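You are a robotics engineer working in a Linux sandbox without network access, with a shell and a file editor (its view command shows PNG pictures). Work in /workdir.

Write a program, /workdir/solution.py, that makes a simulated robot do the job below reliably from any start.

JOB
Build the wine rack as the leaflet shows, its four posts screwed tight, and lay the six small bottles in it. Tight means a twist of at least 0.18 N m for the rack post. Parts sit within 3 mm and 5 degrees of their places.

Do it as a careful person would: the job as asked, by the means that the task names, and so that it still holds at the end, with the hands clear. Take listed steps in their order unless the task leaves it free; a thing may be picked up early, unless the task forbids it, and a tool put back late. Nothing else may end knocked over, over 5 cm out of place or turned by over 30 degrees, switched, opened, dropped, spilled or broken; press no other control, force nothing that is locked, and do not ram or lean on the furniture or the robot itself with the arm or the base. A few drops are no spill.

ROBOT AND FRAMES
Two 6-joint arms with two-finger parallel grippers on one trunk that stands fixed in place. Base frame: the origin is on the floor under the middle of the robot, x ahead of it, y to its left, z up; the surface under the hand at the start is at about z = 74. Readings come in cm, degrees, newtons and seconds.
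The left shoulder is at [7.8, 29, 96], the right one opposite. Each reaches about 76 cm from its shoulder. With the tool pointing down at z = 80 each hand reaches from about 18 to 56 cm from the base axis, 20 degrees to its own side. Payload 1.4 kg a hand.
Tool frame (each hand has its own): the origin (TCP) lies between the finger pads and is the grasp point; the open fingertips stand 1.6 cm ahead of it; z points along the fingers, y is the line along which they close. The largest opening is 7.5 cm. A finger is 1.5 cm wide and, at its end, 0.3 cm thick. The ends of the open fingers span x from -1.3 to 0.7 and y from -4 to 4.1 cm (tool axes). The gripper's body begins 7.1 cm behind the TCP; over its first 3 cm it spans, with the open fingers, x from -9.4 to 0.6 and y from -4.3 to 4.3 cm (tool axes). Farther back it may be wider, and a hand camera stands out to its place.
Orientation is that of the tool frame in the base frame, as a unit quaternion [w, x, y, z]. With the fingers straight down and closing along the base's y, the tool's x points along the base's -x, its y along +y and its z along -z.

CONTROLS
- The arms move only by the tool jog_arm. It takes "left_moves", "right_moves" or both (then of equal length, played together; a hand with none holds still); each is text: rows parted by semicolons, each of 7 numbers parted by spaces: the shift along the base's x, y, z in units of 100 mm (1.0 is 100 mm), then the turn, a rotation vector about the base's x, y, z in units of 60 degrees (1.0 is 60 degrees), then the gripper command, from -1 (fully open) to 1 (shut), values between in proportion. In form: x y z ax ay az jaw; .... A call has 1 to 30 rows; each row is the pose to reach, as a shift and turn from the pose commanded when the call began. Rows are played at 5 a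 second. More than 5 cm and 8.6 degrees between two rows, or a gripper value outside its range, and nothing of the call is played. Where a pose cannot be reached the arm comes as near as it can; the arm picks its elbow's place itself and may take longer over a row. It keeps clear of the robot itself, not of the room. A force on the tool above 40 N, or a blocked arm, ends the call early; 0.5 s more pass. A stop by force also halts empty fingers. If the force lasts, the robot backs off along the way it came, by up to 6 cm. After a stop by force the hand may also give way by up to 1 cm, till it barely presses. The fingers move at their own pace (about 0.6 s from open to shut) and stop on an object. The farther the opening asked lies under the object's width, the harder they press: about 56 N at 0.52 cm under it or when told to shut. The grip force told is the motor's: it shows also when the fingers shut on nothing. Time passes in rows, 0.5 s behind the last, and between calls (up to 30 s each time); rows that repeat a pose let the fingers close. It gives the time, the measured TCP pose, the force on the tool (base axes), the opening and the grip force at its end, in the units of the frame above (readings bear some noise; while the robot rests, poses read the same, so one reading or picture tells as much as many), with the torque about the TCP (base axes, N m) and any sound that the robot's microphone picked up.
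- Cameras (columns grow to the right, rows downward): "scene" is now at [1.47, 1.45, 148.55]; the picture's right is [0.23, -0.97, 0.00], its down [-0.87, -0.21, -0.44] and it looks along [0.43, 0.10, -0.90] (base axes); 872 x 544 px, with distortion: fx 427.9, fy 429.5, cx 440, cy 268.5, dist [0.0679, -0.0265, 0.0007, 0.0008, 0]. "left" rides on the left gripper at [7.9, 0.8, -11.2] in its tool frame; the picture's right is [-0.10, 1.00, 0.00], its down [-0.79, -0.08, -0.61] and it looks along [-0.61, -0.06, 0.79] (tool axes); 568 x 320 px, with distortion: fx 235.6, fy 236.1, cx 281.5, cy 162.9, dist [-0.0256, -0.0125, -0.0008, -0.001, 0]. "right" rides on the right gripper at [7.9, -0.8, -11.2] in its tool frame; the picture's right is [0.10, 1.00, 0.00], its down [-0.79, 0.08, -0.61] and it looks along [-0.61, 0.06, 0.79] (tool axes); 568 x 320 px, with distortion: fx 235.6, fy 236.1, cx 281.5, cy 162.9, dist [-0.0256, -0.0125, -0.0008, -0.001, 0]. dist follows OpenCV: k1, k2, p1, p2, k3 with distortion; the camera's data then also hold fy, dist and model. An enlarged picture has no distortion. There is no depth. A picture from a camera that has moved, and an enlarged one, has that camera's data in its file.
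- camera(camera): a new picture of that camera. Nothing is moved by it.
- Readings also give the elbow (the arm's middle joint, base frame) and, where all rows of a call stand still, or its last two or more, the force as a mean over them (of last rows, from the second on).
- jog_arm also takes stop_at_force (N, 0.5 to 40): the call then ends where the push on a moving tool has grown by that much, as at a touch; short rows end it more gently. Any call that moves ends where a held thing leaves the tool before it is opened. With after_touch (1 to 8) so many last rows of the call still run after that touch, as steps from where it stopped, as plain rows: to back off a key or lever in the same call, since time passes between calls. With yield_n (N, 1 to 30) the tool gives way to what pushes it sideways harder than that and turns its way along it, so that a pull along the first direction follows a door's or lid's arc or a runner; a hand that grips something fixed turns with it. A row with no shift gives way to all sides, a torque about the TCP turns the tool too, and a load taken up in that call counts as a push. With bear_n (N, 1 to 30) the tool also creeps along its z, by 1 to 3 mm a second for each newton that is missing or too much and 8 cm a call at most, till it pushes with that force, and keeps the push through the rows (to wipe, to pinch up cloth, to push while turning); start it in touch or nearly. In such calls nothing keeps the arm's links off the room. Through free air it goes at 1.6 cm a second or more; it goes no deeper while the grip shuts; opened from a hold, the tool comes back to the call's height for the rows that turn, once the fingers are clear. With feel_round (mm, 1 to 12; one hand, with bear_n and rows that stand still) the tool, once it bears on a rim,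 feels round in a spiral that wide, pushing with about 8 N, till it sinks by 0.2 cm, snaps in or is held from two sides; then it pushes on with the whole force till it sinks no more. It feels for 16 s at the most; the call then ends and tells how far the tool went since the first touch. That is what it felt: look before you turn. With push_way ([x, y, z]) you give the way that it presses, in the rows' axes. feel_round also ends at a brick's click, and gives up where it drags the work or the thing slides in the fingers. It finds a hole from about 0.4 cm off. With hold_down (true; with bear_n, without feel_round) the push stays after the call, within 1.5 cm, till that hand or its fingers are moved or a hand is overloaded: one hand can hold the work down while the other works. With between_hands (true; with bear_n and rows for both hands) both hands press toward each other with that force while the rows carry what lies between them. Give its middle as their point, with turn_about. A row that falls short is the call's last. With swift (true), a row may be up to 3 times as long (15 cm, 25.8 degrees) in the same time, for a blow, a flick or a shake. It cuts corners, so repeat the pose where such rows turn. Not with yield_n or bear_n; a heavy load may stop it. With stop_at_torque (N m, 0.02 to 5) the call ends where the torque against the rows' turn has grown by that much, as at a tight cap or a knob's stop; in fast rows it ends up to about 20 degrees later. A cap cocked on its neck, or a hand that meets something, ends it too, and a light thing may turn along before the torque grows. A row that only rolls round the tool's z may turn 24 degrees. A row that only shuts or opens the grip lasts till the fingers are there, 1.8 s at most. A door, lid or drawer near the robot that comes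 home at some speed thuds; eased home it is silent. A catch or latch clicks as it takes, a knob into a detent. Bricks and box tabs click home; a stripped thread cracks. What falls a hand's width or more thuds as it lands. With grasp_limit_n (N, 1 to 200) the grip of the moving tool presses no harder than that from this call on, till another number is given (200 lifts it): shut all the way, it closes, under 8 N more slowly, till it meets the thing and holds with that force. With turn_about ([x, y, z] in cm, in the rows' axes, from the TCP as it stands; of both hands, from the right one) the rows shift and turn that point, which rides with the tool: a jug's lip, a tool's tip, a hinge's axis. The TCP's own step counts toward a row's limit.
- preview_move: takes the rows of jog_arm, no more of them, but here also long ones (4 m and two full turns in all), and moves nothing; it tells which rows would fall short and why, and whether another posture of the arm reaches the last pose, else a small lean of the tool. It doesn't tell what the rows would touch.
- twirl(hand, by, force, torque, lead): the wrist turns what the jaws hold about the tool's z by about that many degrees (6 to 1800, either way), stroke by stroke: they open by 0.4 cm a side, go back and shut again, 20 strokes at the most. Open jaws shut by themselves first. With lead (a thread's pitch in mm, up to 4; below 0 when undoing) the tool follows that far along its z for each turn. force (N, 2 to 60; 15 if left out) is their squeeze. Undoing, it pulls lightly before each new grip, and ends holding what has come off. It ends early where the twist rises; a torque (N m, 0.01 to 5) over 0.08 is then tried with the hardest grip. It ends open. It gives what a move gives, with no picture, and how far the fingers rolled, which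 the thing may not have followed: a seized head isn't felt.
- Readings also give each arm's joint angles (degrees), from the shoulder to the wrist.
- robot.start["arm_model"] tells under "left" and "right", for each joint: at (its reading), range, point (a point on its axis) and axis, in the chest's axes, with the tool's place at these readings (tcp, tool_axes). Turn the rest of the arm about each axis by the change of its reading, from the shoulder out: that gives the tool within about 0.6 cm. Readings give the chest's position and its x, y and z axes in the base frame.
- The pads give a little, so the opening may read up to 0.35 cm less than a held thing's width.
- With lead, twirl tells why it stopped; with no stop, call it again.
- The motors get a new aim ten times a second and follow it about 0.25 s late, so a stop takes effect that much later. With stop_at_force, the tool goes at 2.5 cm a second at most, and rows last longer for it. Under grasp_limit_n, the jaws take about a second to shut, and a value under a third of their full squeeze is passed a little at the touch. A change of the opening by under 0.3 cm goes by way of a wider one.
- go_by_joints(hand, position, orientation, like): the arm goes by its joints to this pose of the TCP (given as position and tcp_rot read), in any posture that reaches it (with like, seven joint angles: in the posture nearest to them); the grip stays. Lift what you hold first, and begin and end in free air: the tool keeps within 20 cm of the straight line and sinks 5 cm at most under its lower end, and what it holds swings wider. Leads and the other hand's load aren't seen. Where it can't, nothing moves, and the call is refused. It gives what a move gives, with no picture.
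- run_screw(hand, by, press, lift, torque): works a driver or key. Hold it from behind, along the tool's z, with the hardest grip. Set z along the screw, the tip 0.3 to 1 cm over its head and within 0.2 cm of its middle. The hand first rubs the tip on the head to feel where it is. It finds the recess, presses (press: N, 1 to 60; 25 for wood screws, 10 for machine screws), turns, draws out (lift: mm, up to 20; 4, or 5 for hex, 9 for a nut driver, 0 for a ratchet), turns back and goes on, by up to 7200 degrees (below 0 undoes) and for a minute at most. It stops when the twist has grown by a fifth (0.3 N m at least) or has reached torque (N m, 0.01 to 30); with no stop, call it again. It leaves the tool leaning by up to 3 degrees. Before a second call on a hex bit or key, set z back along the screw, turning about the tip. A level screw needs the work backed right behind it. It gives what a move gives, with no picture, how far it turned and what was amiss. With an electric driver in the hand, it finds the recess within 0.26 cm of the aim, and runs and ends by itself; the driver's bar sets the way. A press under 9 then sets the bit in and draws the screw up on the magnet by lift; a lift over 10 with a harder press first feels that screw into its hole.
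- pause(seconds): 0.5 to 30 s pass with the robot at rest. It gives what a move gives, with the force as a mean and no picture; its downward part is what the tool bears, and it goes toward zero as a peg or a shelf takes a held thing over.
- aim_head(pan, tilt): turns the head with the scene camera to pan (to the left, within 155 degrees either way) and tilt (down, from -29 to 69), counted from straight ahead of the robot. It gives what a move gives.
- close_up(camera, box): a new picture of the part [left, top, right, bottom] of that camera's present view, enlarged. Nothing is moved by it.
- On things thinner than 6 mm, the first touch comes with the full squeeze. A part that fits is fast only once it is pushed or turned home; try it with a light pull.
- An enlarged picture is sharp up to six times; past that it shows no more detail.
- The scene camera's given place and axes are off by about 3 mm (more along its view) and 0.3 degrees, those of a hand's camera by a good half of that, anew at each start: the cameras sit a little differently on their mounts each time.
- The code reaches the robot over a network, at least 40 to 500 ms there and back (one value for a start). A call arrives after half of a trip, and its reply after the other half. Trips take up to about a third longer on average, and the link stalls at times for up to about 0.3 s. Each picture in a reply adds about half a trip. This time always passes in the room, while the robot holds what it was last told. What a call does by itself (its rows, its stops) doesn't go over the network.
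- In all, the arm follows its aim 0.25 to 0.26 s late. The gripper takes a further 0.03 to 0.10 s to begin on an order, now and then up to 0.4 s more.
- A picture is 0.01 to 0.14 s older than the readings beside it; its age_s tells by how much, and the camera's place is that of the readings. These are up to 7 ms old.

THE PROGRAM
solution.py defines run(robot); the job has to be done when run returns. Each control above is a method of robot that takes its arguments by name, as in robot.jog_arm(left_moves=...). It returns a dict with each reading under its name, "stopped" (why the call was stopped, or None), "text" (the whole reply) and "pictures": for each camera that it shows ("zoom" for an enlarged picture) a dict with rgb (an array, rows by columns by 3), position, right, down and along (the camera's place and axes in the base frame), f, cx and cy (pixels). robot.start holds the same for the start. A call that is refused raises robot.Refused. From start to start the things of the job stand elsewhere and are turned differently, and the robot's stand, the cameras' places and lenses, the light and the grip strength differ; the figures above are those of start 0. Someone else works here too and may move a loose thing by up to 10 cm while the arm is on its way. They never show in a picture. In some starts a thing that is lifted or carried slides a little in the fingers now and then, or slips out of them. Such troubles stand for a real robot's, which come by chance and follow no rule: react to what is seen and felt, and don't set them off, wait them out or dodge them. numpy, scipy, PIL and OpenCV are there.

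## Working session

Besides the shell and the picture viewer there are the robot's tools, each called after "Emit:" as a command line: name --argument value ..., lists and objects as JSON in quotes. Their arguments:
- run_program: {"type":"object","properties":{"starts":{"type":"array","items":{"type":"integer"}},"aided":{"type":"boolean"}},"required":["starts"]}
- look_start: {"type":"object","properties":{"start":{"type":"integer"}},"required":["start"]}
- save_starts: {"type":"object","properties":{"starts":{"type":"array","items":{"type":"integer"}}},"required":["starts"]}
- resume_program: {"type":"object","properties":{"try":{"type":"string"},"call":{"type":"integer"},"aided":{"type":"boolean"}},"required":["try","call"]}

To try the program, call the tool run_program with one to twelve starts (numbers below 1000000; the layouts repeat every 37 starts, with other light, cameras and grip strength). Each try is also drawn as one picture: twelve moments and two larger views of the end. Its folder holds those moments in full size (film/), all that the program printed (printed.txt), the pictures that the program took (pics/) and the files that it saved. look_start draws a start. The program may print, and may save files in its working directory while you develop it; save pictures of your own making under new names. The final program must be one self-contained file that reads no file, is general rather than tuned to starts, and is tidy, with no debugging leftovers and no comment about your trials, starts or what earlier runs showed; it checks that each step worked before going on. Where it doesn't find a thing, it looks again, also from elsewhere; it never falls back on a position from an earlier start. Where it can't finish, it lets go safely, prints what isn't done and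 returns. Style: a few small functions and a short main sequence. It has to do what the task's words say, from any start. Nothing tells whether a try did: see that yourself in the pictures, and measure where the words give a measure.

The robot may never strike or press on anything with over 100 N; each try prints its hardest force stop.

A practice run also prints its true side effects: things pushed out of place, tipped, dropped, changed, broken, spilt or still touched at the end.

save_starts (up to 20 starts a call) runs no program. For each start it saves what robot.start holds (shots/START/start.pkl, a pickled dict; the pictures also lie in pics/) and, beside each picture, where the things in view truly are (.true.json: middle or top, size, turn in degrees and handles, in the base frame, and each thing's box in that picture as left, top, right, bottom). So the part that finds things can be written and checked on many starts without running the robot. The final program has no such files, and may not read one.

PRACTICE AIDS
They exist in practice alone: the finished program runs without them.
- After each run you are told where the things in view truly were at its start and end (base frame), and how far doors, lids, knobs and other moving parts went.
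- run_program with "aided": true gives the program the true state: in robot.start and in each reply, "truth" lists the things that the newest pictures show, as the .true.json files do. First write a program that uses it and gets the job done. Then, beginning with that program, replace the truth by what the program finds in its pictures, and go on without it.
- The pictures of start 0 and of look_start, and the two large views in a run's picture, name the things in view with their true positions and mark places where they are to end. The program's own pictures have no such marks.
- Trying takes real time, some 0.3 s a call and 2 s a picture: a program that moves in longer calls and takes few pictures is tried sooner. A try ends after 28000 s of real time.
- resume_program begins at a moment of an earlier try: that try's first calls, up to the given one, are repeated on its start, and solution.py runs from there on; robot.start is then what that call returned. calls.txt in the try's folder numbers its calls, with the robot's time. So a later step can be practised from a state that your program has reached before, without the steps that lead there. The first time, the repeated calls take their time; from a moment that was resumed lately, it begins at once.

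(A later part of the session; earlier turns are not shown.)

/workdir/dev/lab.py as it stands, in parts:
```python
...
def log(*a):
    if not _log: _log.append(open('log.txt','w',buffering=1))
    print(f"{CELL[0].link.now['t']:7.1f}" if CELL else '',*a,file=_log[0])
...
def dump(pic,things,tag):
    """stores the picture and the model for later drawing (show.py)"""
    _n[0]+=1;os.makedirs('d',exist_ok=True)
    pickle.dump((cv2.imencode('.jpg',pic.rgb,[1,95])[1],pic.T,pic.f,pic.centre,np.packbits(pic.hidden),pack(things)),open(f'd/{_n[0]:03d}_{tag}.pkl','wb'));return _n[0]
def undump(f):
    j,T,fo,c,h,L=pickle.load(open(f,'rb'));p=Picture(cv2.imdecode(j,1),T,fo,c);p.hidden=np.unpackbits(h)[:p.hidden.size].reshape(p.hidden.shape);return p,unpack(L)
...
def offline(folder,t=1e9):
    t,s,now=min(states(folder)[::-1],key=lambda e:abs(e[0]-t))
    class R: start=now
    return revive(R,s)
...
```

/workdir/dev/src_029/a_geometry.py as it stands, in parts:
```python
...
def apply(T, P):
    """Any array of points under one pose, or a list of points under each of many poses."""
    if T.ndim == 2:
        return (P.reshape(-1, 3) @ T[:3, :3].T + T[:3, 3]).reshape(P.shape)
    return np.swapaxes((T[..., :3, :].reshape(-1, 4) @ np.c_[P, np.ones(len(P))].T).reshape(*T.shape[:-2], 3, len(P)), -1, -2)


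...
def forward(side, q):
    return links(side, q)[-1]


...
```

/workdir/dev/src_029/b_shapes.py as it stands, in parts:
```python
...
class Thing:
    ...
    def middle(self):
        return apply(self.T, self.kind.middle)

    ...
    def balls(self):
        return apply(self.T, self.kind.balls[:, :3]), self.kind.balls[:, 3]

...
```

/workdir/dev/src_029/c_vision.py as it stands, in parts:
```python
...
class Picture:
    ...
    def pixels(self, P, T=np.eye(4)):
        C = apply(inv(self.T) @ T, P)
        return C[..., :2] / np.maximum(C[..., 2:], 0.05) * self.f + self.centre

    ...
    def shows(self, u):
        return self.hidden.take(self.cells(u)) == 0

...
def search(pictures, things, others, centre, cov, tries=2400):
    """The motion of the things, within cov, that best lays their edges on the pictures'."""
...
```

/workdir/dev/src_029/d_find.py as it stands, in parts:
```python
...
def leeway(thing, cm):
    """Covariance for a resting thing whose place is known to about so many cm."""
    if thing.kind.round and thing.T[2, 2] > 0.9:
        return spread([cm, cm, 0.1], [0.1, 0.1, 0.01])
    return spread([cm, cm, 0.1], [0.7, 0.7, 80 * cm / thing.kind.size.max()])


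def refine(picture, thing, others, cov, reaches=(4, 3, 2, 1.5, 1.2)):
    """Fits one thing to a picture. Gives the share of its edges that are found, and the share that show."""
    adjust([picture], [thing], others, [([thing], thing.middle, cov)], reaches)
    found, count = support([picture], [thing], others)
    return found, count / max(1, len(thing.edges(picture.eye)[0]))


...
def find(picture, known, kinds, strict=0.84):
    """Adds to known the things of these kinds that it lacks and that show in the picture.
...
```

```bash
cd /workdir; cat src/h_handle.py src/i_base.py src/j_job.py
```

```text
# ---------------------------------------------------------------- taking things and putting them down

def sight(cell, arm, body, cov, least=0.5):
    """Looks with the hand's camera and makes sure of where these things, one body, are, as far as they show."""
    picture, _ = cell.look(arm)
    share, count = cell.track([picture], body, cov)
    if share < least and count >= FEW:
        raise Trouble(f'the {body[0].kind.name} is not where it was')
    return picture


def two_views(cell, arm, thing):
    """Enlarged pictures of a thing at the rack, from the hand and from the head. Both cameras are placed by the rack."""
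    whole = sight(cell, arm, cell.rack, sliding(0.3, 0.7))
    near, above = arm.picture(GRIP_VIEW), cell.close_up(cell.rack + [thing])
    above.T = inv(search([above], cell.rack, cell.things, cell.base.middle, spread([0.3, 0.3, 0.1], [0.05, 0.05, 0.5]))) @ above.T
    adjust([whole, near, above], cell.rack, cell.things,
           [([whole, near], arm.T[:3, 3], spread(0.2, 0.4)), ([above], cell.base.middle, spread(0.2, [0.05, 0.05, 0.4]))], (3, 2, 1.5))
    return [near, above]


def reach_for(cell, step, body):
    """Brings the open fingers round the step's thing (a part of body), looking at it again and again on the way."""
    arm, tool = step.arm, step.source @ step.grasp.G
    hold, openings = inv(body[0].T) @ tool, (3.0, 2.4, 1.9, 1.4)
    costs = [judge(cell, arm, step.thing, step.source, step.grasp, opening=opening)[0][0] + 0.25 * k for k, opening in enumerate(openings)]
    q, margin = arm.reach(shift(z=np.array([12.0, 8, 4, 0])) @ tool @ shift(z=-APPROACH))
    arm.set_jaw(step.grasp.width + openings[np.argmin(costs)])
    cell.travel(arm, q[np.argmax(np.minimum(margin / 2, cell.clearance(arm, q)).clip(max=1.5))])
    picture, _ = cell.look(arm)
    if cell.wary and weed(cell, picture):
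        raise Trouble('something has been moved')
    cell.track([picture], body, leeway(body[0], 0.5))
    cell.travel(arm, arm.joints(body[0].T @ hold @ shift(z=-APPROACH)))
    sight(cell, arm, body, leeway(body[0], 0.5), 0.67 if cell.wary and step.thing.kind not in (BOTTLE, STUD) else 0.5)
    arm.glide(body[0].T @ hold @ shift(z=-0.55 * APPROACH))
    sight(cell, arm, body, leeway(body[0], 0.25))
    arm.glide(body[0].T @ hold @ shift(z=-0.4 * APPROACH))
    arm.settle(body[0].T @ hold @ shift(z=-0.4 * APPROACH), 0.3)
    arm.glide(body[0].T @ hold)
    arm.settle(body[0].T @ hold, 0.2)


def shut(arm, grasp, force):
    arm.set_jaw(0, grasp_limit_n=force)
    if abs(arm.width - grasp.width) > 0.4:
        arm.push([arm.aim] * 5)
    if abs(arm.width - grasp.width) > 0.4:
        arm.set_jaw(grasp.width + 2)
        raise Trouble('the fingers did not close on it')


def squared(kind, grip):
    """The thing's pose in the hand once the pads have centred it and turned it to fit."""
    across = unit(np.cross(grip[:3, 2], [0, 1, 0]))
    side = np.cross(across, grip[:3, 2]) if kind.round else grip[:3, 1]
    grip = twist(np.r_[0, 0, 0, np.cross(side * np.sign(side[1]), [0, 1, 0])], np.zeros(3)) @ grip
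    return shift(y=-grip[1, 3]) @ grip


def see_grip(cell, arm, pictures, doubt=1.0):
    """Sees how the held thing sits in the fingers; it may have slid or turned between the pads. False if it is not made out."""
    axes = np.kron(np.eye(2), arm.T[:3, :3])
    slight, slid = spread(0.25, [0.7, doubt, 0.7]), spread([0.9, 0.2, 0.9], [0.8, 9, 0.8])
    tries, before = [], arm.held.T
    for cov, handicap in ((slight, 0), (slid, 0.06), (slid, 0.06)):
        arm.held.T = before
        tries.append((cell.track(pictures, [arm.held], axes @ cov @ axes.T, arm.T[:3, 3])[0] - handicap, arm.held.T))
        if tries[-1][0] > 0.82:
            break
    share, arm.held.T = max(tries, key=lambda pair: pair[0])
    arm.grip = inv(arm.T) @ arm.held.T
    return share > 0.45


def check_grip(cell, arm, pictures, doubt=1.0):
    if arm.width < EMPTY or not see_grip(cell, arm, pictures, doubt):
        raise Trouble(f'the {arm.held.kind.name} does not sit in the fingers as it should')


def lift(arm, height):
    top = shift(z=height) @ arm.T
    for _ in range(3):
        if (top - arm.T)[2, 3] > 1.2:
            arm.withdraw(top)


def pick(cell, step):
    arm, thing, planned = step.arm, step.thing, inv(step.thing.T) @ step.source
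    cell.misses.append((arm, step.source @ step.grasp.G))
    reach_for(cell, step, [thing])
    shut(arm, step.grasp, 200)
    arm.held, arm.grip = thing, squared(thing.kind, inv(arm.T) @ thing.T @ planned)
    lift(arm, LIFT + 2 * (thing.kind is BOTTLE))
    check_grip(cell, arm, [arm.picture(GRIP_VIEW)], 2)
    cell.misses.pop()


def let_go(arm, opening=1.5):
    arm.relax()
    arm.held = None
    arm.set_jaw(max(arm.jaw, arm.width + opening * (arm.jaw == 0)))
    arm.withdraw(arm.T @ shift(z=-APPROACH))


def carry(cell, arm, goal, height=LIFT):
    cell.travel(arm, arm.joints(shift(z=height) @ goal @ inv(arm.grip)))


def set_down(cell, arm, goal):
    thing = arm.held
    carry(cell, arm, goal)
    cell.look(arm)
    see_grip(cell, arm, [arm.picture(GRIP_VIEW)])
    for height in (2, 0.8):
        arm.glide(shift(z=height) @ goal @ inv(arm.grip))
    arm.glide(shift(z=-0.35) @ goal @ inv(arm.grip), 0.5, free=False)
    reached = shift(*(thing.T - goal)[:2, 3]) @ goal
    let_go(arm, 2)
    thing.T = reached
    sight(cell, arm, [thing], leeway(thing, 0.7))


def put_away(cell, arm):
    """Puts what the hand holds on the nearest free spot."""
    thing, grasp = arm.held, Grasp(inv(arm.grip), arm.width, 0)
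    spots, costs = free_spots(cell, thing, thing.kind.rests[:1 + thing.kind.round], 300)
    for spot in spots[np.argsort(costs + 3 * (cell.base.dist(spots[:, :3, 3]) < 5))]:
        ways = judge(cell, arm, thing, spot, grasp)[0]
        if ways.min() < BLOCKED / 2:
            return set_down(cell, arm, spot @ thing.kind.symmetries[ways.argmin()])
    raise Trouble(f'no room to put the {thing.kind.name} down')


def leave_here(cell, arm):
    """Lowers what the hand holds till it meets something, and lets go."""
    q, margin = arm.nearest(shift(z=-np.arange(0, 40, 0.5)) @ arm.T)
    arm.follow(q[:1 + np.cumprod((margin > 0) & (cell.clearance(arm, q) > -0.3))[1:].sum()], free=False)
    let_go(arm)


# ---------------------------------------------------------------- building things in

class Fitting:
    """The thing that an arm holds, and its place in the base's frame."""

    def __init__(self, cell, arm, place):
        self.cell, self.arm, self.thing, self.place = cell, arm, arm.held, place
        self.aside = np.eye(4)

    def tool(self, height):
        return shift(z=height) @ self.cell.base.T @ self.place @ self.aside @ inv(self.arm.grip)

    def off(self, place):
        """How far the thing's ends are from a place, in the base's axes."""
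        ends = self.thing.kind.ends
        return apply(inv(self.cell.base.T) @ self.thing.T, ends) - apply(place, ends)

    @property
    def miss(self):
        return self.off(self.place)

    def watch(self, doubt=1.0):
        check_grip(self.cell, self.arm, two_views(self.cell, self.arm, self.thing), doubt)

    def arrive(self, height):
        """Brings the thing over its place, and makes sure that the hand has room there with the grip as it now is."""
        cell, arm = self.cell, self.arm
        carry(cell, arm, cell.base.T @ self.place, max(LIFT, height + 3))
        self.watch()
        centres, radii = arm.balls(arm.joints(self.tool(0)))
        if min(cell.gaps(centres, radii, [self.thing]).values()) < -0.5:
            raise Trouble(f'the {self.thing.kind.name} has slid in the fingers')

    def hover(self, height, within):
        """Comes down in steps. As they all go one way the joints' friction stays the same, and each can make up for the last one's error."""
        for attempt in range(3):
            for above in (1.9, 1.2, 0.6, 0):
                self.arm.glide(self.tool(height + above))
                if attempt == 0 and above > 1.5:
                    self.watch()
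                if self.miss[:, 2].min() > height + above + 2:
                    raise Trouble(f'something is in the way of the {self.thing.kind.name}')
            if norm(self.off(self.place @ self.aside)[:2 - (self.thing.kind is POST), :2], axis=1).max() < within * (1 + attempt / 3):
                return

    def thread(self, pin, seat):
        """Puts the thing's holes over pins that reach so high above its place, till it is no higher than seat."""
        self.arrive(pin)
        for attempt in range(20):
            self.hover(pin + 0.3, 0.12)
            self.arm.glide(self.tool(pin - 1), 0.5, free=False)
            for size in (None, 0.3, 0.6, 0.8):
                self.watch(2)
                highest = self.miss[:, 2].max()
                if highest < seat and np.abs(self.miss[0, :2]).max() < 0.3:
                    return
                if highest > pin - 0.3 or size == 0.8 or np.abs(self.miss[:, :2]).max() > 0.6:
                    break
                if size:
                    self.arm.wiggle(self.tool(seat - 1.3), size)
                else:
                    self.arm.glide(self.tool(seat - 1), 0.6, free=False)
            self.arm.withdraw(shift(z=pin + 1.5 - self.miss[:, 2].min()) @ self.arm.T)
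            x, y, yaw = RNG.normal(size=3) * min(0.025 * attempt, 0.1)
            self.aside = shift(x, y) @ turn('z', 3 * yaw)
        raise Trouble(f'the {self.thing.kind.name} does not go on')

    def lay(self):
        """Lays a bottle into the notches."""
        self.arrive(0)
        for attempt in range(6):
            self.hover(0.4, 0.2)
            self.arm.glide(self.tool(-0.3), 0.5, free=False)
            self.watch(2)
            if (np.abs(self.miss) < [0.45, 0.13 + 0.02 * attempt, 0.5 + 0.1 * attempt]).all():
                return
            self.aside = self.aside @ shift(z=0.7 * self.miss[:, 1].mean().clip(-0.5, 0.5))
        raise Trouble('the bottle does not lie well')

    def finish(self):
        """Lets go, and sees that the thing sits in its place."""
        cell, thing = self.cell, self.thing
        let_go(self.arm)
        thing.T = cell.base.T @ self.place
        share = cell.track(two_views(cell, self.arm, thing), [thing], spread(0.3, 1))[0]
        if share < 0.5 or (np.abs(self.miss) > ([0.6, 0.55, 0.8] if thing.kind is BOTTLE else [0.35, 0.35, 0.4])).any():
            raise Trouble(f'the {thing.kind.name} does not sit in its place')
        thing.T = cell.base.T @ shift(y=self.miss[:, 1].mean() / 2 * (thing.kind is BOTTLE)) @ self.place
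        cell.rack.append(thing)


# ---------------------------------------------------------------- screwing the posts

SQUEEZE, FREE, TIGHT, LONGEST_STROKE = 200, 0.22, 0.42, 165


def stroke_ends(cell, arm, post, grasp):
    """The angles about the post, counted from its x, between which the hand is free to turn."""
    free = judge(cell, arm, post, post.T, grasp, opening=2.4)[0] < BLOCKED / 2
    up, down = (15 * np.argmin(np.r_[way[:12], False]) for way in (free[1:], free[:0:-1]))
    if up + down < 45:
        raise Trouble('no room to turn the post')
    up = min(up, max(LONGEST_STROKE - down, (LONGEST_STROKE + up - down) / 2))
    return up, -min(down, LONGEST_STROKE - up)


def screw(cell, arm, post, grasp):
    """Turns a post, which the fingers are round, stroke by stroke till it withstands a firm twist."""
    top, bottom = stroke_ends(cell, arm, post, grasp)

    def angle():
        return heading((inv(post.T) @ arm.T @ inv(grasp.G))[:3, 0])

    def arc(by, tool, height):
        turns = turn('z', np.linspace(0, by, 2 + int(abs(by) / 7.5))[1:])
        return arm.nearest(post.T @ shift(z=height) @ turns @ inv(post.T) @ tool)[0]

    def withstands(tool):
        for by in (5, 9, 13):
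            arm.push(arm.leads(arc(-by, tool, 0)[[-1, -1, -1]]))
            if not FREE < arm.torque[2] < TIGHT:
                break
        return arm.torque[2] >= TIGHT

    for stroke in range(1900 // int(top - bottom)):
        shut(arm, grasp, SQUEEZE)
        if stroke and withstands(arm.T):
            return let_go(arm, 2.4)
        if angle() > bottom + 5:
            arm.play(arm.leads(arc(bottom - angle(), arm.T, -0.15)), stop_at_torque=0.3)
        arm.held = None
        arm.set_jaw(grasp.width + 2.4)
        arm.follow(arc(top - angle(), post.T @ turn('z', angle()) @ grasp.G, 0.1))
        if stroke % 4 == 0:
            sight(cell, arm, cell.rack, sliding(0.3, 0.7))
        arm.settle(shift(z=0.1) @ post.T @ turn('z', top) @ grasp.G, 0.2)
    raise Trouble('the post does not get tight')


def tighten(cell, arm, post, grasp):
    """Screws the post, and sees that it has gone all the way down."""
    screw(cell, arm, post, grasp)
    seen = Thing(POST, post.T)
    pictures, others = two_views(cell, arm, post), [t for t in cell.things if t is not post]
    adjust(pictures, [seen], others, [([seen], seen.middle, spread([0.1, 0.1, 0.4], 0.5))], (8, 5, 3, 2, 1.5))
    if support(pictures, [seen], others)[0] < 0.5 or seen.middle[2] - post.middle[2] > 0.3:
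        raise Trouble('the post is not screwed down')
    cell.slack.remove(post)


def tighten_again(cell, post):
    grasp = GRASPS[POST][0]
    costs = [judge(cell, arm, post, post.T, grasp, 7)[0] for arm in cell.arms]
    arm, way = np.unravel_index(np.argmin(costs), np.shape(costs))
    if costs[arm][way] > BLOCKED / 2:
        raise Trouble('the post is out of reach')
    post.T = post.T @ POST.symmetries[way]
    reach_for(cell, Step(0, cell.arms[arm], post, grasp, post.T, post.T, True, []), cell.rack)
    tighten(cell, cell.arms[arm], post, grasp)


# ---------------------------------------------------------------- one carry

def build_in(cell, step, place):
    fitting, thing = Fitting(cell, step.arm, place), step.thing
    if thing.kind is POST:
        fitting.thread(STUD_TOP - SLAB - TAB, 0.7)
        step.arm.held, thing.T = None, cell.base.T @ place
        cell.rack.append(thing)
        cell.slack.append(thing)
        return tighten(cell, step.arm, thing, step.grasp)
    if thing.kind is BOTTLE:
        fitting.lay()
    else:
        fitting.thread((STUD_TOP if place[2, 3] < STUD_TOP else SLAB + TAB + POST.size[2]) - place[2, 3], 0.5)
    fitting.finish()


def perform(cell, step):
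    """Makes one carry; or, if things are in its way, takes one of them aside."""
    for _ in range(3):
        if step.blockers:
            step = step_aside(cell, step.blockers[0])
    if step.blockers:
        raise Trouble(f'too much is in the way of the {step.thing.kind.name}')
    place = inv(cell.base.T) @ step.goal
    pick(cell, step)
    if step.final:
        build_in(cell, step, place)
    else:
        set_down(cell, step.arm, step.goal)


# ---------------------------------------------------------------- dragging the base to where both arms reach it

GYRATION = 10.0
RIM = np.r_[grid(np.linspace(-15.5, 15.5, 7), (-7.8, 7.8), 0.5), grid((-15.5, 15.5), (-2.6, 2.6), 0.5)]


def dragged(T, stud, ways, steps):
    """The poses that the base passes through while one stud is moved, again and again, by each of the ways."""
    poses = [np.tile(T, (len(ways), 1, 1))]
    for _ in range(steps):
        r = poses[-1][:, :3, :3] @ stud
        spin = np.cross(r, ways)[:, 2] / (GYRATION ** 2 + stud @ stud)
        at = poses[-1][:, :3, 3] + r
        poses.append(shift(*(at + ways).T) @ turn('z', np.degrees(spin)) @ shift(*-at.T) @ poses[-1])
    return np.stack(poses[1:], 1)


def base_is_placed(cell):
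    """Whether the base is near enough to the building site; the more drags have been made, the less is asked."""
    offset = inv(building_site(cell)) @ cell.base.T
    return np.abs(offset[[0, 1, 1], [3, 3, 0]] / [6, 4, 0.18]).max() < 1 + max(0, cell.drags - 8) / 4


def drags(cell):
    """All drags (stud, shift, poses passed), those that bring the base nearest to the building site first."""
    site, ways, found = building_site(cell), ring((0, 0, 0), 1, 24)[0], []
    for stud in STUDS:
        poses = dragged(cell.base.T, stud, ways, 16)
        rim = apply(poses, RIM)
        far = np.min([((rim - apply(site @ S, RIM)) ** 2).sum(-1).mean(-1) for S in BASE.symmetries], 0) ** 0.5
        for thing in cell.all(BOARD, LEAFLET):
            def depth(P):
                return (thing.kind.size[:2] / 2 + 0.3 - np.abs(apply(inv(thing.T), P)[..., :2])).min(-1).max(-1).clip(0)
            crush = depth(rim) if thing.kind is BOARD else (1.5 - thing.dist(rim).min(-1)).clip(0)
            far += 6 * np.maximum.accumulate((crush - crush[:, 0].min()).clip(0), 1)
        found += [(far[k, n] + 0.08 * n, stud, ways[k] * (n + 1), poses[k, :n + 1]) for k, n in enumerate(1 + far[:, 1:].argmin(1))]
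    return [drag[1:] for drag in sorted(found, key=lambda drag: drag[0])]


def drag_step(cell, stud, way, poses):
    """How to make this drag, or None if no arm can."""
    thing, steps = Thing(STUD, cell.base.T @ shift(*stud)), []
    rest = copy.copy(cell)
    rest.things = [t for t in cell.things if t is not cell.base]
    for arm, grasp in itertools.product(cell.arms, GRASPS[STUD]):
        ways = [judge(rest, arm, thing, shift(*way * part) @ thing.T, grasp) for part in (0, 0.5, 1.1)]
        costs = np.max([costs for costs, _ in ways], 0) + grasp.cost
        source, k = thing.T @ STUD.symmetries[costs.argmin()], costs.argmin()
        steps.append(Step(costs.min(), arm, thing, grasp, source, shift(*way) @ source, False, [t for _, blockers in ways for t in blockers[k]]))
    step = min(steps, key=lambda step: step.cost)
    swept = apply(poses, BASE.balls[:, :3])
    step.blockers.extend(t for t in cell.loose() if t.dist(swept).min() < 1.8 and t.dist(swept).min() < t.dist(cell.base.balls[0]).min() + 0.3)
    return step if step.cost < np.inf else None


def haul(arm, way):
    """Moves the tool by this level shift, aiming beyond it as far as the soft arm gives. Tells how far it went."""
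    start, beyond = arm.T, 0.7
    with contextlib.suppress(Trouble):
        for _ in range(3):
            arm.glide(shift(*way + beyond * unit(way)) @ start, 0.7, free=False)
            lack = norm(way) - (arm.T - start)[:3, 3] @ unit(way)
            if lack < 1.5:
                break
            beyond += min(lack, 2.5)
    return (arm.T - start)[:3, 3] * [1, 1, 0]


def drag_base(cell):
    """Makes one drag by a stud; or, if things are in its way, takes one of them aside."""
    for stud, way, poses in drags(cell)[:40]:
        step = drag_step(cell, stud, way, poses)
        if step and step.blockers:
            return perform(cell, step)
        if step:
            break
    else:
        raise Trouble('the base is out of reach')
    reach_for(cell, step, cell.rack)
    shut(step.arm, step.grasp, 25)
    cell.drags += 1
    cell.base.T = dragged(cell.base.T, stud, haul(step.arm, way)[None] / 16, 16)[0, -1]
    let_go(step.arm, 2.5)
    if cell.track([cell.close_up(cell.rack, 30)], cell.rack, sliding(1.2, 7))[0] < 0.6:
        raise Trouble('the base is not where it should be')


# ---------------------------------------------------------------- the job

def rail_slots(z):
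    return [(BOTTLE_RAIL, [shift(0, 5.5, z)]), (NECK_RAIL, [shift(0, -5.5, z)])]


def bottle_slots(z):
    return [(BOTTLE, [shift(x, BOTTLE_SHIFT, z + BOTTLE_AXIS) @ turn('x', 90) for x in (-7.5, 0, 7.5)])]


UPPER = SLAB + TAB + POST_BODY
LEAFLET_STEPS = {'the lower rails': rail_slots(SLAB),
                 'the posts': [(POST, [shift(x, y, SLAB + TAB) for x, y, _ in STUDS])],
                 'the lower bottles': bottle_slots(SLAB),
                 'the upper rails': rail_slots(UPPER),
                 'the cross ties': [(TIE, [shift(x, 0, UPPER + TAB) @ turn('z', 90) for x in (-13.5, 13.5)])],
                 'the upper bottles': bottle_slots(UPPER)}


def empty_slots(cell, kind, slots):
    built = [apply(inv(cell.base.T), t.middle) for t in cell.rack if t.kind is kind]
    return [slot for slot in slots if all(norm(apply(slot, kind.middle) - middle) > 2 for middle in built)]


def to_do(cell):
    """The steps of the leaflet that are not done, each with a kind of thing and the slots still empty for it."""
    steps = [(name, kind, empty_slots(cell, kind, slots)) for name, groups in LEAFLET_STEPS.items() for kind, slots in groups]
    return [(name, kind, slots) for name, kind, slots in steps if slots or kind is POST and cell.slack]


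def hemmed_in(cell, thing):
    """Whether the parts that come before the thing's turn would make it hard to take; at its turn, whether the whole rack would."""
    def costs(rack):
        then = copy.copy(cell)
        then.rack, then.things = rack, rack + cell.all(BOARD, LEAFLET)
        return (judge(then, arm, thing, thing.T, grasp)[0].min() + grasp.cost for grasp in GRASPS[thing.kind] for arm in cell.arms)

    steps = list(itertools.takewhile(lambda step: step[1] is not thing.kind, to_do(cell))) or to_do(cell)
    grown = cell.rack + [Thing(kind, cell.base.T @ slot) for _, kind, slots in steps for slot in slots]
    near = cell.base.dist(thing.balls[0], 16).min() < 15
    return near and all(cost > HARD for cost in costs(grown)) and min(costs(grown)) > min(costs(cell.rack)) + 1.5


def next_step(cell):
    _, kind, slots = to_do(cell)[0]
    urgent = [t for t in cell.loose() if cell.wary and hemmed_in(cell, t)]
    if urgent and all(t.kind is not kind for t in urgent):
        return step_aside(cell, urgent[0])
    if not cell.loose([kind]):
        raise Trouble(f'no {kind.name} was found')
    return best_step(cell, [t for t in urgent or cell.loose() if t.kind is kind], cell.base.T @ np.array(slots))


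def work(cell):
    """Does the next thing that has to be done."""
    if len(cell.rack) == 1:
        if not base_is_placed(cell):
            return drag_base(cell)
        cell.base.T = cell.base.T @ BASE.symmetries[int(cell.base.T[0, 1] < 0)]
    if cell.slack:
        return tighten_again(cell, cell.slack[0])
    perform(cell, next_step(cell))


def inspect(cell):
    """Looks at the finished rack from the head, with the arms out of the way."""
    for arm in cell.arms:
        cell.park(arm)
    picture = cell.close_up(cell.rack, 20)
    if cell.track([picture], cell.rack, sliding(0.5, 1.5))[0] < 0.5 or weed(cell, picture, cell.rack[1:]):
        raise Trouble('a part has left its place')


def free_hand(cell, arm, urgent):
    """Leaves the hand empty and clear of everything."""
    if arm.held and arm.width < EMPTY:
        cell.things.remove(arm.held)
        arm.held = None
    if arm.held and urgent:
        leave_here(cell, arm)
    elif arm.held:
        if cell.clearance(arm, arm.q) < 2:
            lift(arm, LIFT)
        put_away(cell, arm)
    elif not arm.parked and cell.clearance(arm, arm.q) < 1.5:
        let_go(arm)


def persist(cell):
    """Works till all is done. After a trouble, everything is put down and looked for anew."""
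    troubles, built = [], 0
    for _ in range(150):
        try:
            if troubles and troubles[-1]:
                for arm in cell.arms:
                    free_hand(cell, arm, troubles[-4:] == [True] * 4)
                survey(cell)
            if not to_do(cell):
                return inspect(cell)
            cell.wary = not any(troubles[-1:])
            work(cell)
            troubles.append(False)
        except (Trouble, ValueError) as trouble:
            print(f'trouble: {trouble}')
            troubles.append(True)
        if len(cell.rack) - len(cell.slack) > built:
            troubles, built = troubles[-1:], len(cell.rack) - len(cell.slack)
        if sum(troubles) > 10:
            return


def clear_away(cell):
    for arm, urgent in itertools.product(cell.arms, (False, True)):
        try:
            free_hand(cell, arm, urgent)
            cell.park(arm)
        except Trouble as trouble:
            print(f'trouble: {trouble}')


def run(robot):
    cell = Cell(robot)
    try:
        get_ready(cell)
    except Trouble as trouble:
        return print(f'{trouble}; nothing is done')
    persist(cell)
    clear_away(cell)
    left = dict.fromkeys(name for name, _, _ in to_do(cell))
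    print(f'not done: {", ".join(left)}' if left else 'done')
```

```bash
cd /workdir; cat dev/lab.py dev/hooks.py dev/stub.py; cat dev/t41.py dev/t42.py dev/t43.py dev/sum.sh dev/lg.sh; nproc
```

```text
"""development support: the library plus logging, picture dumps and snapshots (none of it goes into the final program)"""
import os
for _k in ('OMP_NUM_THREADS','OPENBLAS_NUM_THREADS'): os.environ[_k]='1'
import glob,pickle,time,copy,traceback,sys
for _f in sorted(glob.glob('/workdir/src/[a-z]_*.py')): exec(compile(open(_f).read(),_f,'exec'))
cv2.setNumThreads(0)
np.set_printoptions(precision=2,suppress=True,linewidth=200)
KINDS={'slate base':BASE,'cross tie':TIE,'rack post':POST,'small merlot bottle':BOTTLE,'neck rail':NECK_RAIL,'bottle rail':BOTTLE_RAIL}
ALLKINDS={k.name:k for k in ALL_KINDS}
CELL=[];_log=[]
def log(*a):
    if not _log: _log.append(open('log.txt','w',buffering=1))
    print(f"{CELL[0].link.now['t']:7.1f}" if CELL else '',*a,file=_log[0])
def from_truth(truth):
    return [Thing(KINDS[t['name']],shift(*t['centre'][:2],t['foot_top_z'][0])@turn('z',t['yaw'])) for t in truth if t['tilt']<45]
def overlay(pic,things,k=1.5):
    im=cv2.resize(pic.rgb[...,::-1],None,fx=k,fy=k,interpolation=cv2.INTER_CUBIC)
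    for c in cv2.findContours(pic.hidden,cv2.RETR_LIST,cv2.CHAIN_APPROX_NONE)[0]: cv2.polylines(im,[(c*k).astype(np.int32)],True,(255,128,0),1)
    for t in things:
        for p in (pic.project(t.T,*t.edges(pic.eye,things))[1]+.5)*k-.5: cv2.circle(im,tuple(np.round(p*8).astype(int)),7,(0,255,0),-1,cv2.LINE_AA,3)
    return im
def pack(things): return [(t.kind.name,t.T) for t in things]
def unpack(L): return [Thing(ALLKINDS[k],T) for k,T in L]
_n=[0]
def dump(pic,things,tag):
    """stores the picture and the model for later drawing (show.py)"""
    _n[0]+=1;os.makedirs('d',exist_ok=True)
    pickle.dump((cv2.imencode('.jpg',pic.rgb,[1,95])[1],pic.T,pic.f,pic.centre,np.packbits(pic.hidden),pack(things)),open(f'd/{_n[0]:03d}_{tag}.pkl','wb'));return _n[0]
def undump(f):
    j,T,fo,c,h,L=pickle.load(open(f,'rb'));p=Picture(cv2.imdecode(j,1),T,fo,c);p.hidden=np.unpackbits(h)[:p.hidden.size].reshape(p.hidden.shape);return p,unpack(L)
def tw(A,B): return between(A,B)/TWIST_UNITS
def nm(t): return f'{t.kind.name}({t.middle[0]:.0f},{t.middle[1]:.0f},{t.middle[2]:.1f})' if t else 'table'
def snapshot(c):
    ix=lambda t:c.things.index(t) if t in c.things else None
    return copy.deepcopy(dict(things=pack(c.things),rack=[ix(t) for t in c.rack],slack=[ix(t) for t in c.slack],drags=c.drags,misses=[(c.arms.index(a),T) for a,T in c.misses],head_fix=c.head_fix,head=c.head and (c.head.T,c.head.f,c.head.centre),lens=c.lens,
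        arms=[{**{k:v for k,v in a.__dict__.items() if k not in('link','held')},'held':ix(a.held)} for a in c.arms]))
def revive(robot,s):
    class R: start={**robot.start,'pictures':{'scene':{'dist':s['lens']}}}
    c=Cell(R);c.link.robot=robot;c.things=unpack(s['things']);c.rack=[c.things[i] for i in s['rack']];c.slack=[c.things[i] for i in s.get('slack',[])];c.drags=s.get('drags',0);c.misses=[(c.arms[a],T) for a,T in s.get('misses',[])];c.head_fix=s['head_fix'];c.head=Picture(np.zeros((544,872,3),np.uint8),*s['head'])
    for a,d in zip(c.arms,s['arms']): a.__dict__.update(copy.deepcopy(d));a.held=None if d['held'] is None else c.things[d['held']]
    return c
def states(folder):
    out=[];f=open(f'/workdir/runs/{folder}/states.pkl','rb')
    try:
        while 1: out.append(pickle.load(f))
    except Exception: return out
def restore(robot,folder):
    t,s,now=min(states(folder),key=lambda e:abs(e[0]-robot.start['t']));print('restored',t,robot.start['t']);return revive(robot,s)
def offline(folder,t=1e9):
    t,s,now=min(states(folder)[::-1],key=lambda e:abs(e[0]-t))
    class R: start=now
    return revive(R,s)
def keep():
    c=CELL[0];pickle.dump((c.link.now['t'],snapshot(c),{k:v for k,v in c.link.now.items() if k not in('pictures','arm_model','text')}),open('states.pkl','ab'))
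_call=Link.__call__;NCALL=[0]
def _logged(self,control,**kw):
    keep();NCALL[0]+=1
    r=_call(self,control,**kw)
    odd=[l for l in r['text'].split('\n') if l and not l.startswith(('t:','left_','right_','chest','head','truth')) and 'joints allow' not in l and not l.startswith('stops so far')]
    if odd and control not in('close_up','camera'): log('   >>',NCALL[0],control,odd)
    return r
Link.__call__=_logged
_init=Cell.__init__
def _made(self,robot): _init(self,robot);CELL[:]=[self]
Cell.__init__=_made
def wrap(owner,name):
    def deco(f):
        old=owner[name] if isinstance(owner,dict) else getattr(owner,name)
        new=lambda *a,**k:f(old,*a,**k)
        owner.__setitem__(name,new) if isinstance(owner,dict) else setattr(owner,name,new)
    return deco
G=globals()
@wrap(Cell,'look')
def _(old,c,arm,*a,**k):
    T=arm.T;p,ok=old(c,arm,*a,**k);s=support([p],[t for t in c.things if t is not arm.held and norm(t.middle-T[:3,3])<45],c.things)
    log(' look',arm.name[0],dump(p,c.things,'look'),'ok' if ok else 'FAILED','moved',tw(T,arm.T),'off',arm.offset,arm.errors[12:],f'sup {s[0]:.2f} {s[1]}');return p,ok
@wrap(Cell,'track')
def _(old,c,p,things,*a,**k):
    T=things[0].T;r=old(c,p,things,*a,**k);log('  track',*[dump(x,c.things,'track') for x in p],nm(things[0]),len(things),tw(T,things[0].T),f'{r[0]:.2f} {r[1]:.0f}');return r
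@wrap(G,'find')
def _(old,p,known,kinds,*a):
    n=len(known);t=time.process_time();old(p,known,kinds,*a)
    if kinds: log(' find',dump(p,known,'find'),f'{time.process_time()-t:.1f}s',[f'{nm(t)} {support([p],[t],known)[0]:.2f}' for t in known[n:]],'lacking',[k.name for k in ALL_KINDS if sum(t.kind is k for t in known)<k.count])
@wrap(Arm,'follow')
def _(old,arm,path,*a,**k):
    old(arm,path,*a,**k);T=shift(*arm.errors[12:])@forward(arm.side,path[-1]);log('   move',arm.name[0],len(path),arm.T[:3,3],'err',tw(T,arm.T),'dq',arm.q-path[-1],'sag',arm.sag,'lag',arm.lag)
@wrap(Arm,'resync')
def _(old,arm): log('   resync',arm.name,arm.aim-arm.reading);old(arm)
if os.path.exists('/workdir/dev/hooks.py'): exec(compile(open('/workdir/dev/hooks.py').read(),'hooks','exec'))
def callers():
    f=sys._getframe(1);L=[]
    while f and len(L)<7: L.append(f.f_code.co_name);f=f.f_back
    return L
def truth_of(c,t):
    L=[r for r in c.link.now.get('truth',[]) if KINDS.get(r['name']) is t.kind]
    if not L: return ''
    r=min(L,key=lambda r:norm(t.middle-r['centre']));return f"true-model {np.array(r['centre'])-t.middle} yaw {r['yaw']} tilt {r['tilt']}"
def sname(s): return f"{s.arm.name[0]} {nm(s.thing)} g{[g is s.grasp for g in GRASPS[s.thing.kind]].index(True)} cost {s.cost:.1f} -> {s.goal[:3,3]} {'FINAL' if s.final else ''} {[nm(b) for b in s.blockers]}"
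@wrap(G,'pick')
def _(old,c,s):
    log('PICK',f'call {NCALL[0]}',sname(s),truth_of(c,s.thing));old(c,s);log(' picked',s.arm.width,'grip',tw(inv(s.grasp.G),s.arm.grip))
@wrap(G,'perform')
def _(old,c,s):
    if s.blockers: log('BLOCKED',sname(s))
    old(c,s)
@wrap(G,'shut')
def _(old,arm,g,f):
    try: old(arm,g,f)
    finally: log('  shut',arm.width)
@wrap(G,'survey')
def _(old,c): log('SURVEY',f'call {NCALL[0]}');old(c)
@wrap(G,'work')
def _(old,c):
    if c.link.now['t']>float(open('/workdir/dev/limit.txt').read()): raise KeyError('time limit')
    try: old(c)
    except ValueError: log('CRASH',traceback.format_exc());raise
@wrap(G,'tighten')
def _(old,c,arm,post,g):
    try: old(c,arm,post,g)
    finally: log('FINISH',nm(post),truth_of(c,post),'| base',truth_of(c,c.base))
@wrap(G,'adjust')
def _(old,ps,ts,others,groups,*a,**k):
    r=old(ps,ts,others,groups,*a,**k);who=callers()[2]
    if who=='tighten': log(' post seen',r[0]/TWIST_UNITS,support(ps,ts,others),[dump(p,others+ts,'post') for p in ps])
    if who=='two_views': log('  views',r[0]/np.tile(TWIST_UNITS,2))
    return r
@wrap(G,'haul')
def _(old,arm,way):
    r=old(arm,way);log('  haul',way,r,CELL[0].link.now[arm.name+'_contact_force']);return r
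@wrap(Fitting,'hover')
def _(old,f,*a):
    n=NCALL[0];old(f,*a);log(' hover',NCALL[0]-n,f.miss.ravel())
@wrap(G,'drag_base')
def _(old,c):
    log('DRAG',f'call {NCALL[0]}',c.base.middle,heading(c.base.T[:3,0]).round(1),truth_of(c,c.base));old(c)
@wrap(G,'weed')
def _(old,c,p,*a):
    r=old(c,p,*a)
    if r: log(' WEEDED',[nm(t) for t in r])
    return r
@wrap(Fitting,'watch')
def _(old,f,*a):
    old(f,*a);log(' watch miss',f.miss.ravel(),truth_of(f.cell,f.thing),'| base',truth_of(f.cell,f.cell.base))
@wrap(Fitting,'finish')
def _(old,f):
    try: old(f)
    finally: log('FINISH',nm(f.thing),'miss',f.miss.ravel(),truth_of(f.cell,f.thing),'| base',truth_of(f.cell,f.cell.base))
@wrap(Arm,'wiggle')
def _(old,arm,T,size,*a):
    old(arm,T,size,*a);log('  wiggle',size,tw(T,arm.T),CELL[0].link.now[arm.name+'_contact_force'])
@wrap(Arm,'play')
def _(old,arm,aims,*a,**k):
    q=arm.q;r=old(arm,aims,*a,**k)
    if 'stop_at_torque' in k or len(aims)==3 and 'withstands' in callers():
        log('  stroke' if k else '  trial',(r or '')[11:50],'J6',q[5].round(1),arm.q[5].round(1),'z',arm.T[2,3].round(2),'w',arm.width,arm.torque,CELL[0].link.now[arm.name+'_contact_force'],truth_of(CELL[0],CELL[0].slack[0])[-20:].replace('yaw','Y'))
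    return r
_tinit=Trouble.__init__
def _t(self,*a): Exception.__init__(self,*a);log('TROUBLE',f'call {NCALL[0]}',*a)
Trouble.__init__=_t
@wrap(G,'clear_away')
def _(old,c):
    old(c)
    p=c.close_up(c.rack,20);log('ENDVIEW',dump(p,c.things,'end'),c.track([p],c.rack,sliding(.5,1.5)),[f"{t.kind.name[:6]} %.2f %.2f"%refine(p,Thing(t.kind,t.T),[o for o in c.things if o is not t],spread(.3,[.5,.5,2])) for t in c.rack[1:]])
import sys;sys.path.insert(0,'/workdir/dev')
import lab,time,traceback
def run(robot):
    t0=time.time()
    try: lab.run(robot)
    except Exception: print(traceback.format_exc());lab.log(traceback.format_exc())
    lab.keep();print(round(time.time()-t0),'s real',round(time.process_time()),'s cpu')
"""the new survey on stored overviews"""
from lab import *
import lab,re
lab.look_around=lambda *a,**k:None
for f in sys.argv[1:]:
    L=open(f'/workdir/runs/{f}/log.txt').read().split('\n')
    for i in [i for i,l in enumerate(L) if ' SURVEY ' in l][:2]:
        l=next((l for l in L[i:] if re.search(r' track \d+ base',l)),None)
        if not l: continue
        n=int(l.split()[2]);t=float(L[i].split()[0])
        c=offline(f,t);view,_=undump(glob.glob(f'/workdir/runs/{f}/d/{n:03d}_*')[0])
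        if view.size[0]<1500: print(f,'no view');continue
        for a in c.arms: a.held=None
        c.overview=lambda:view
        old=[Thing(x.kind,x.T) for x in c.loose()];t0=time.process_time()
        survey(c)
        new=c.loose();out=[]
        for x in new:
            d=min([norm(x.middle-o.middle) for o in old if o.kind is x.kind]+[99])
            out.append('=' if d<.15 else f'{d:.1f}' if d<.6 else f'{nm(x)}:{d:.1f}')
        print(f,t,len(old),len(new),*out,f'{time.process_time()-t0:.0f}s',flush=True)
"""first find on the stored overview against the truth"""
from lab import *
bad=0;n=0
for f in sys.argv[1:]:
    S=states(f);truth=next((s[2]['truth'] for s in S if len(s[2].get('truth',[]))>=15),None)
    view,_=undump(glob.glob(f'/workdir/runs/{f}/d/001_find.pkl')[0])
    known=[];find(view,known,ALL_KINDS);out=[]
    for r in truth:
        k=KINDS.get(r['name'])
        if k in (BOTTLE,POST):
            L=[t for t in known if t.kind is k and norm(t.middle-r['centre'])<4]
            if L:
                d=min((t.middle-r['centre'] for t in L),key=norm)
                if abs(d[2])>.3: out.append(f"{k.name}{r['centre']} {d}")
    print(f,len(known),*out,flush=True)
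from lab import *
view,th=undump(glob.glob('/workdir/runs/029_start34/d/001_*')[0])
p12,_=undump(glob.glob('/workdir/runs/029_start34/d/012_*')[0]);p40,_=undump(glob.glob('/workdir/runs/029_start34/d/040_*')[0])
L=[t for t in th if t.kind is LEAFLET][0];print(L.T, apply(L.T,grid((-14.85,14.85),(-21,21),0)))
best=[]
for yaw in (-40,-20,0,20):
  for tilt in (10,20,30,45):
    t=Thing(POST,shift(64.5,-18.3,74+1.3*np.sin(np.radians(tilt)))@turn('z',yaw)@turn('y',tilt))
    t.T=search([view],[t],[],t.T[:3,3],spread([1,1,.05],[5,5,.1]))@t.T
    adjust([view],[t],[],[([t],t.T[:3,3],spread([1,1,.05],[5,5,.1]))])
    best.append((support([view],[t],[])[0],t))
best.sort(key=lambda b:-b[0])
for s,t in best[:6]: print(round(s,2),t.T[:3,3],t.T[:3,2],np.degrees(np.arccos(t.T[2,2])).round(0),support([p12,p40],[t],[]))
t=best[0][1]
ims=[]
for p,k in((view,3),(p12,4),(p40,4)):
  for things in ([],[t,L]):
    im=overlay(p,things,k);u=(p.pixels(t.middle[None])[0]*k).astype(int);im=cv2.copyMakeBorder(im,300,300,300,300,0)
    ims.append(im[u[1]+20:u[1]+580,u[0]+175:u[0]+425])
cv2.imwrite('t.png',np.hstack(ims))
#!/bin/bash
# sum.sh run start : one line for each carry
grep -E "PICK|DRAG|wiggle|watch|hover|FINISH|TROUBLE|CRASH|WEEDED|stroke|trial" /workdir/runs/$1_start$2/log.txt | sed -E 's/\[ +/[/g; s/ +\]/]/g; s/  +/ /g' | awk '
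/PICK/{printf "\n%d c%s %s %s %s %s: ", $1,$4,$5,$6,$7,$8; h=0} /DRAG/{printf "\n%d DRAG ",$1} /wiggle/{printf "w "; h=1} /hover/{printf "h%s ",$3; h=1}
/watch/{ if(h) printf "(%.2f %.2f %.1f|%.2f %.1f) ", substr($4,2),$5,$6,$8,$9; if ($6<1.9 && h) h=1; else h=0} /FINISH/{printf "FIN "} /WEEDED/{printf "WEEDED "} /CRASH/{printf "CRASH "} / stroke /{printf ($3=="J6")?"s":"S"} 
/TROUBLE/{$1=$2=$3="";printf "\n   TR%s ",substr($0,1,90)}' | sed -E 's/0\././g' | cut -c1-${W:-400}; echo
#!/bin/bash
# lg.sh run start from to [pattern to drop]
awk -v a=$3 -v b=$4 '$1+0>=a && $1+0<=b' /workdir/runs/$1_start$2/log.txt | grep -Ev "${5:-^$}" | sed -E 's/ sag .*//; s/\[ +/[/g; s/ +\]/]/g; s/  +/ /g; s/ off \[.*\] sup/ sup/; s/yaw [-0-9.]+ tilt/tilt/g' | cut -c1-${W:-190}
2
```

```bash
cd /workdir; ls runs | tail -30 | tr '\n' ' '; ls runs/029_start125 runs/029_start125/pics | head -30; cd dev; cat show.py; python3 - <<'E'
from lab import *
for q in LOOKOUTS+MORE_LOOKOUTS:
    T=forward(1,np.array(q,float));print(T[:3,3],T[:3,2],apply(T,np.array([7.9,.8,-11.2])))
E
```

```text
025_start53 025_start54 025_start55 026_start37 027_start16 027_start19 027_start20 027_start21 027_start22 027_start23 027_start24 027_start27 027_start30 027_start35 027_start77 027_start88 028_start0 028_start2 029_start111 029_start112 029_start114 029_start124 029_start125 029_start127 029_start136 029_start137 029_start32 029_start33 029_start34 029_start36 runs/029_start125:
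calls.txt
d
film
film.png
log.txt
pics
printed.txt
solution.py
states.pkl

runs/029_start125/pics:
000_left.json
000_left.png
000_right.json
000_right.png
000_scene.json
000_scene.png
009_zoom.json
009_zoom.png
010_zoom.json
010_zoom.png
011_zoom.json
011_zoom.png
012_zoom.json
012_zoom.png
013_zoom.json
013_zoom.png
014_zoom.json
014_zoom.png
"""show.py run n n ... : overlays of dumped pictures into t.png"""
import sys,os;os.chdir('/workdir/dev')
from lab import *
ims=[];run=None
for a in sys.argv[1:]:
    if not a.isdigit(): run=glob.glob('/workdir/runs/'+a.replace(':','_start'))[0];continue
    p,th=undump(glob.glob(f'{run}/d/{int(a):03d}_*')[0]);w=int(os.environ.get('W',780));im=overlay(p,th if not os.environ.get('RAW') else [],w/p.size[0])
    cv2.putText(im,f'{run[14:]} {a}',(6,18),0,.55,(0,255,255),2);ims.append(im)
n=max(1,1600//w);h=max(i.shape[0] for i in ims);ims=[cv2.copyMakeBorder(i,0,h-i.shape[0],0,w-i.shape[1],0) for i in ims]
n=min(n,len(ims));ims+=[0*ims[0]]*(-len(ims)%n)
cv2.imwrite('t.png',np.vstack([np.hstack(ims[i:i+n]) for i in range(0,len(ims),n)]))
[ 30.8   12.09 103.91] [ 0.12 -0.07 -0.99] [ 21.67  11.56 114.15]
[ 37.29  52.11 103.75] [ 0.08  0.23 -0.97] [ 30.72  55.05 115.44]
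[ 54.95  27.02 101.82] [ 0.22 -0.19 -0.96] [ 56.14  36.21 111.95]
[ 54.05  38.59 104.29] [ 0.27  0.07 -0.96] [ 54.87  30.85 115.6 ]
[ 21.51  59.35 103.99] [ 0.08  0.11 -0.99] [ 13.2   60.91 114.81]
[ 49.26  14.33 103.4 ] [ 0.19 -0.09 -0.98] [ 53.4   20.15 115.12]
```

```bash
cd /workdir/dev; grep -nE "TROUBLE|SURVEY| find |FINISH cross" ../runs/029_start137/log.txt | cut -c1-220 | tail -32 | head -14
```

```text
1393: 2195.2 FINISH cross tie(37,-16,86.7) miss [-0.1  -0.17  0.45 -0.09 -0.17  0.27] true-model [ 0.61  0.18 -0.26] yaw 0.0 tilt 0 | base true-model [ 0.42  0.17 -0.  ] yaw -90.0 tilt 0
1394: 2195.2 SURVEY call 1166
1399: 2206.1  find 648 0.9s ['bottle(48,-53,83.2) 0.87', 'bottle(37,-61,76.5) 0.75', 'bottle(22,41,84.0) 0.76'] lacking ['cross tie']
1402: 2218.5  find 650 0.3s ['cross tie(80,25,74.6) 0.84'] lacking []
1403: 2218.5 TROUBLE call 1177 no way to move a cross tie
1404: 2218.5 SURVEY call 1177
1409: 2228.3  find 654 1.1s ['bottle(48,-53,83.2) 0.88', 'bottle(22,41,84.0) 0.76', 'bottle(37,-61,76.5) 0.78'] lacking ['cross tie']
1410: 2228.3 TROUBLE call 1185 no way to move a cross tie
1411: 2228.3 SURVEY call 1185
1415: 2228.3  find 658 1.2s ['bottle(48,-53,83.2) 0.86', 'bottle(22,41,84.0) 0.77', 'bottle(37,-61,76.5) 0.77'] lacking ['cross tie']
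1416: 2228.3 TROUBLE call 1191 no way to move a cross tie
1417: 2228.3 SURVEY call 1191
1421: 2228.3  find 662 1.0s ['bottle(48,-53,83.2) 0.86', 'bottle(37,-61,76.5) 0.79', 'bottle(22,41,84.0) 0.77'] lacking ['cross tie']
1422: 2228.3 TROUBLE call 1197 no way to move a cross tie
```

```bash
cd /workdir/dev; cat > t44.py <<'E'
"""phantom leads and true things: their shares in all first pictures"""
from lab import *
import lab,re
_find=lab.find.__closure__[1].cell_contents if False else [c.cell_contents for c in lab.find.__closure__ if getattr(c.cell_contents,'__name__','')=='find'][0]
def shares(t,pics,things):
    out=[]
    for p in pics:
        x=Thing(t.kind,t.T);others=[o for o in things if o is not t];cov=leeway(x,0.3)
        if not p.shows(p.pixels(x.middle[None])).any() and not p.shows(p.pixels(x.balls[0])).any(): out.append((0,0,0));continue
        x.T=search([p],[x],others,x.middle,cov,600)@x.T
        f,s=refine(p,x,others,cov);out.append((f,s,p.f/norm(x.middle-p.eye)))
    return out
R=[]
for f in sys.argv[2:]:
    L=open(f'/workdir/runs/{f}/log.txt').read().split('\n')
    end=next(i for i,l in enumerate(L) if 'PICK' in l or 'DRAG' in l)
    ns=[int(l.split()[3]) for l in L[:end] if ' look ' in l and ' ok ' in l][:6]
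    pics=[undump(glob.glob(f'/workdir/runs/{f}/d/{n:03d}_*')[0]) for n in [1]+ns]
    things=pics[-1][1];pics=[p for p,_ in pics]
    c=offline(f,float(L[end].split()[0]));pics[0].T=c.head_fix@pics[0].T
    if sum(t.kind in LOOSE for t in things)<16: print(f,'incomplete');continue
    for t in things:
        if t.kind in LOOSE: R.append((f,True,t.kind.name,t.middle,-1,shares(t,pics,things)))
    for k in LOOSE: k.count+=1
    for i,p in enumerate(pics):
        known=list(things);_find(p,known,LOOSE,0.6)
        for t in known[len(things):]: R.append((f,False,t.kind.name,t.middle,i,shares(t,pics,things)))
    for k in LOOSE: k.count-=1
    print(f,len(R),flush=True)
pickle.dump(R,open(sys.argv[1],'wb'))
E
cd ../runs; A=$(ls -d 029_* 027_* 025_*); cd ../dev; set -- $A; echo $#; h=$(( $# / 2 )); (time python3 t44.py lead1.pkl "${@:1:$h}" > o1.txt 2>&1 &  python3 t44.py lead2.pkl "${@:$((h+1))}" > o2.txt 2>&1; wait) 2>&1 | grep real; tail -n 30 o1.txt o2.txt | tr '\n' ';'
```

```text
36
real	6m20.162s
==> o1.txt <==;025_start37 25;025_start38 51;025_start40 incomplete;025_start44 75;025_start45 98;025_start47 126;025_start48 151;025_start51 175;025_start52 198;025_start53 222;025_start54 250;025_start55 275;027_start16 301;027_start19 326;027_start20 349;027_start21 376;027_start22 402;027_start23 424;;==> o2.txt <==;027_start24 29;027_start27 53;027_start30 74;027_start35 98;027_start77 incomplete;027_start88 122;029_start111 145;029_start112 172;029_start114 incomplete;029_start124 200;029_start125 incomplete;029_start127 incomplete;029_start136 227;029_start137 incomplete;029_start32 253;029_start33 incomplete;029_start34 277;029_start36 304;
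```

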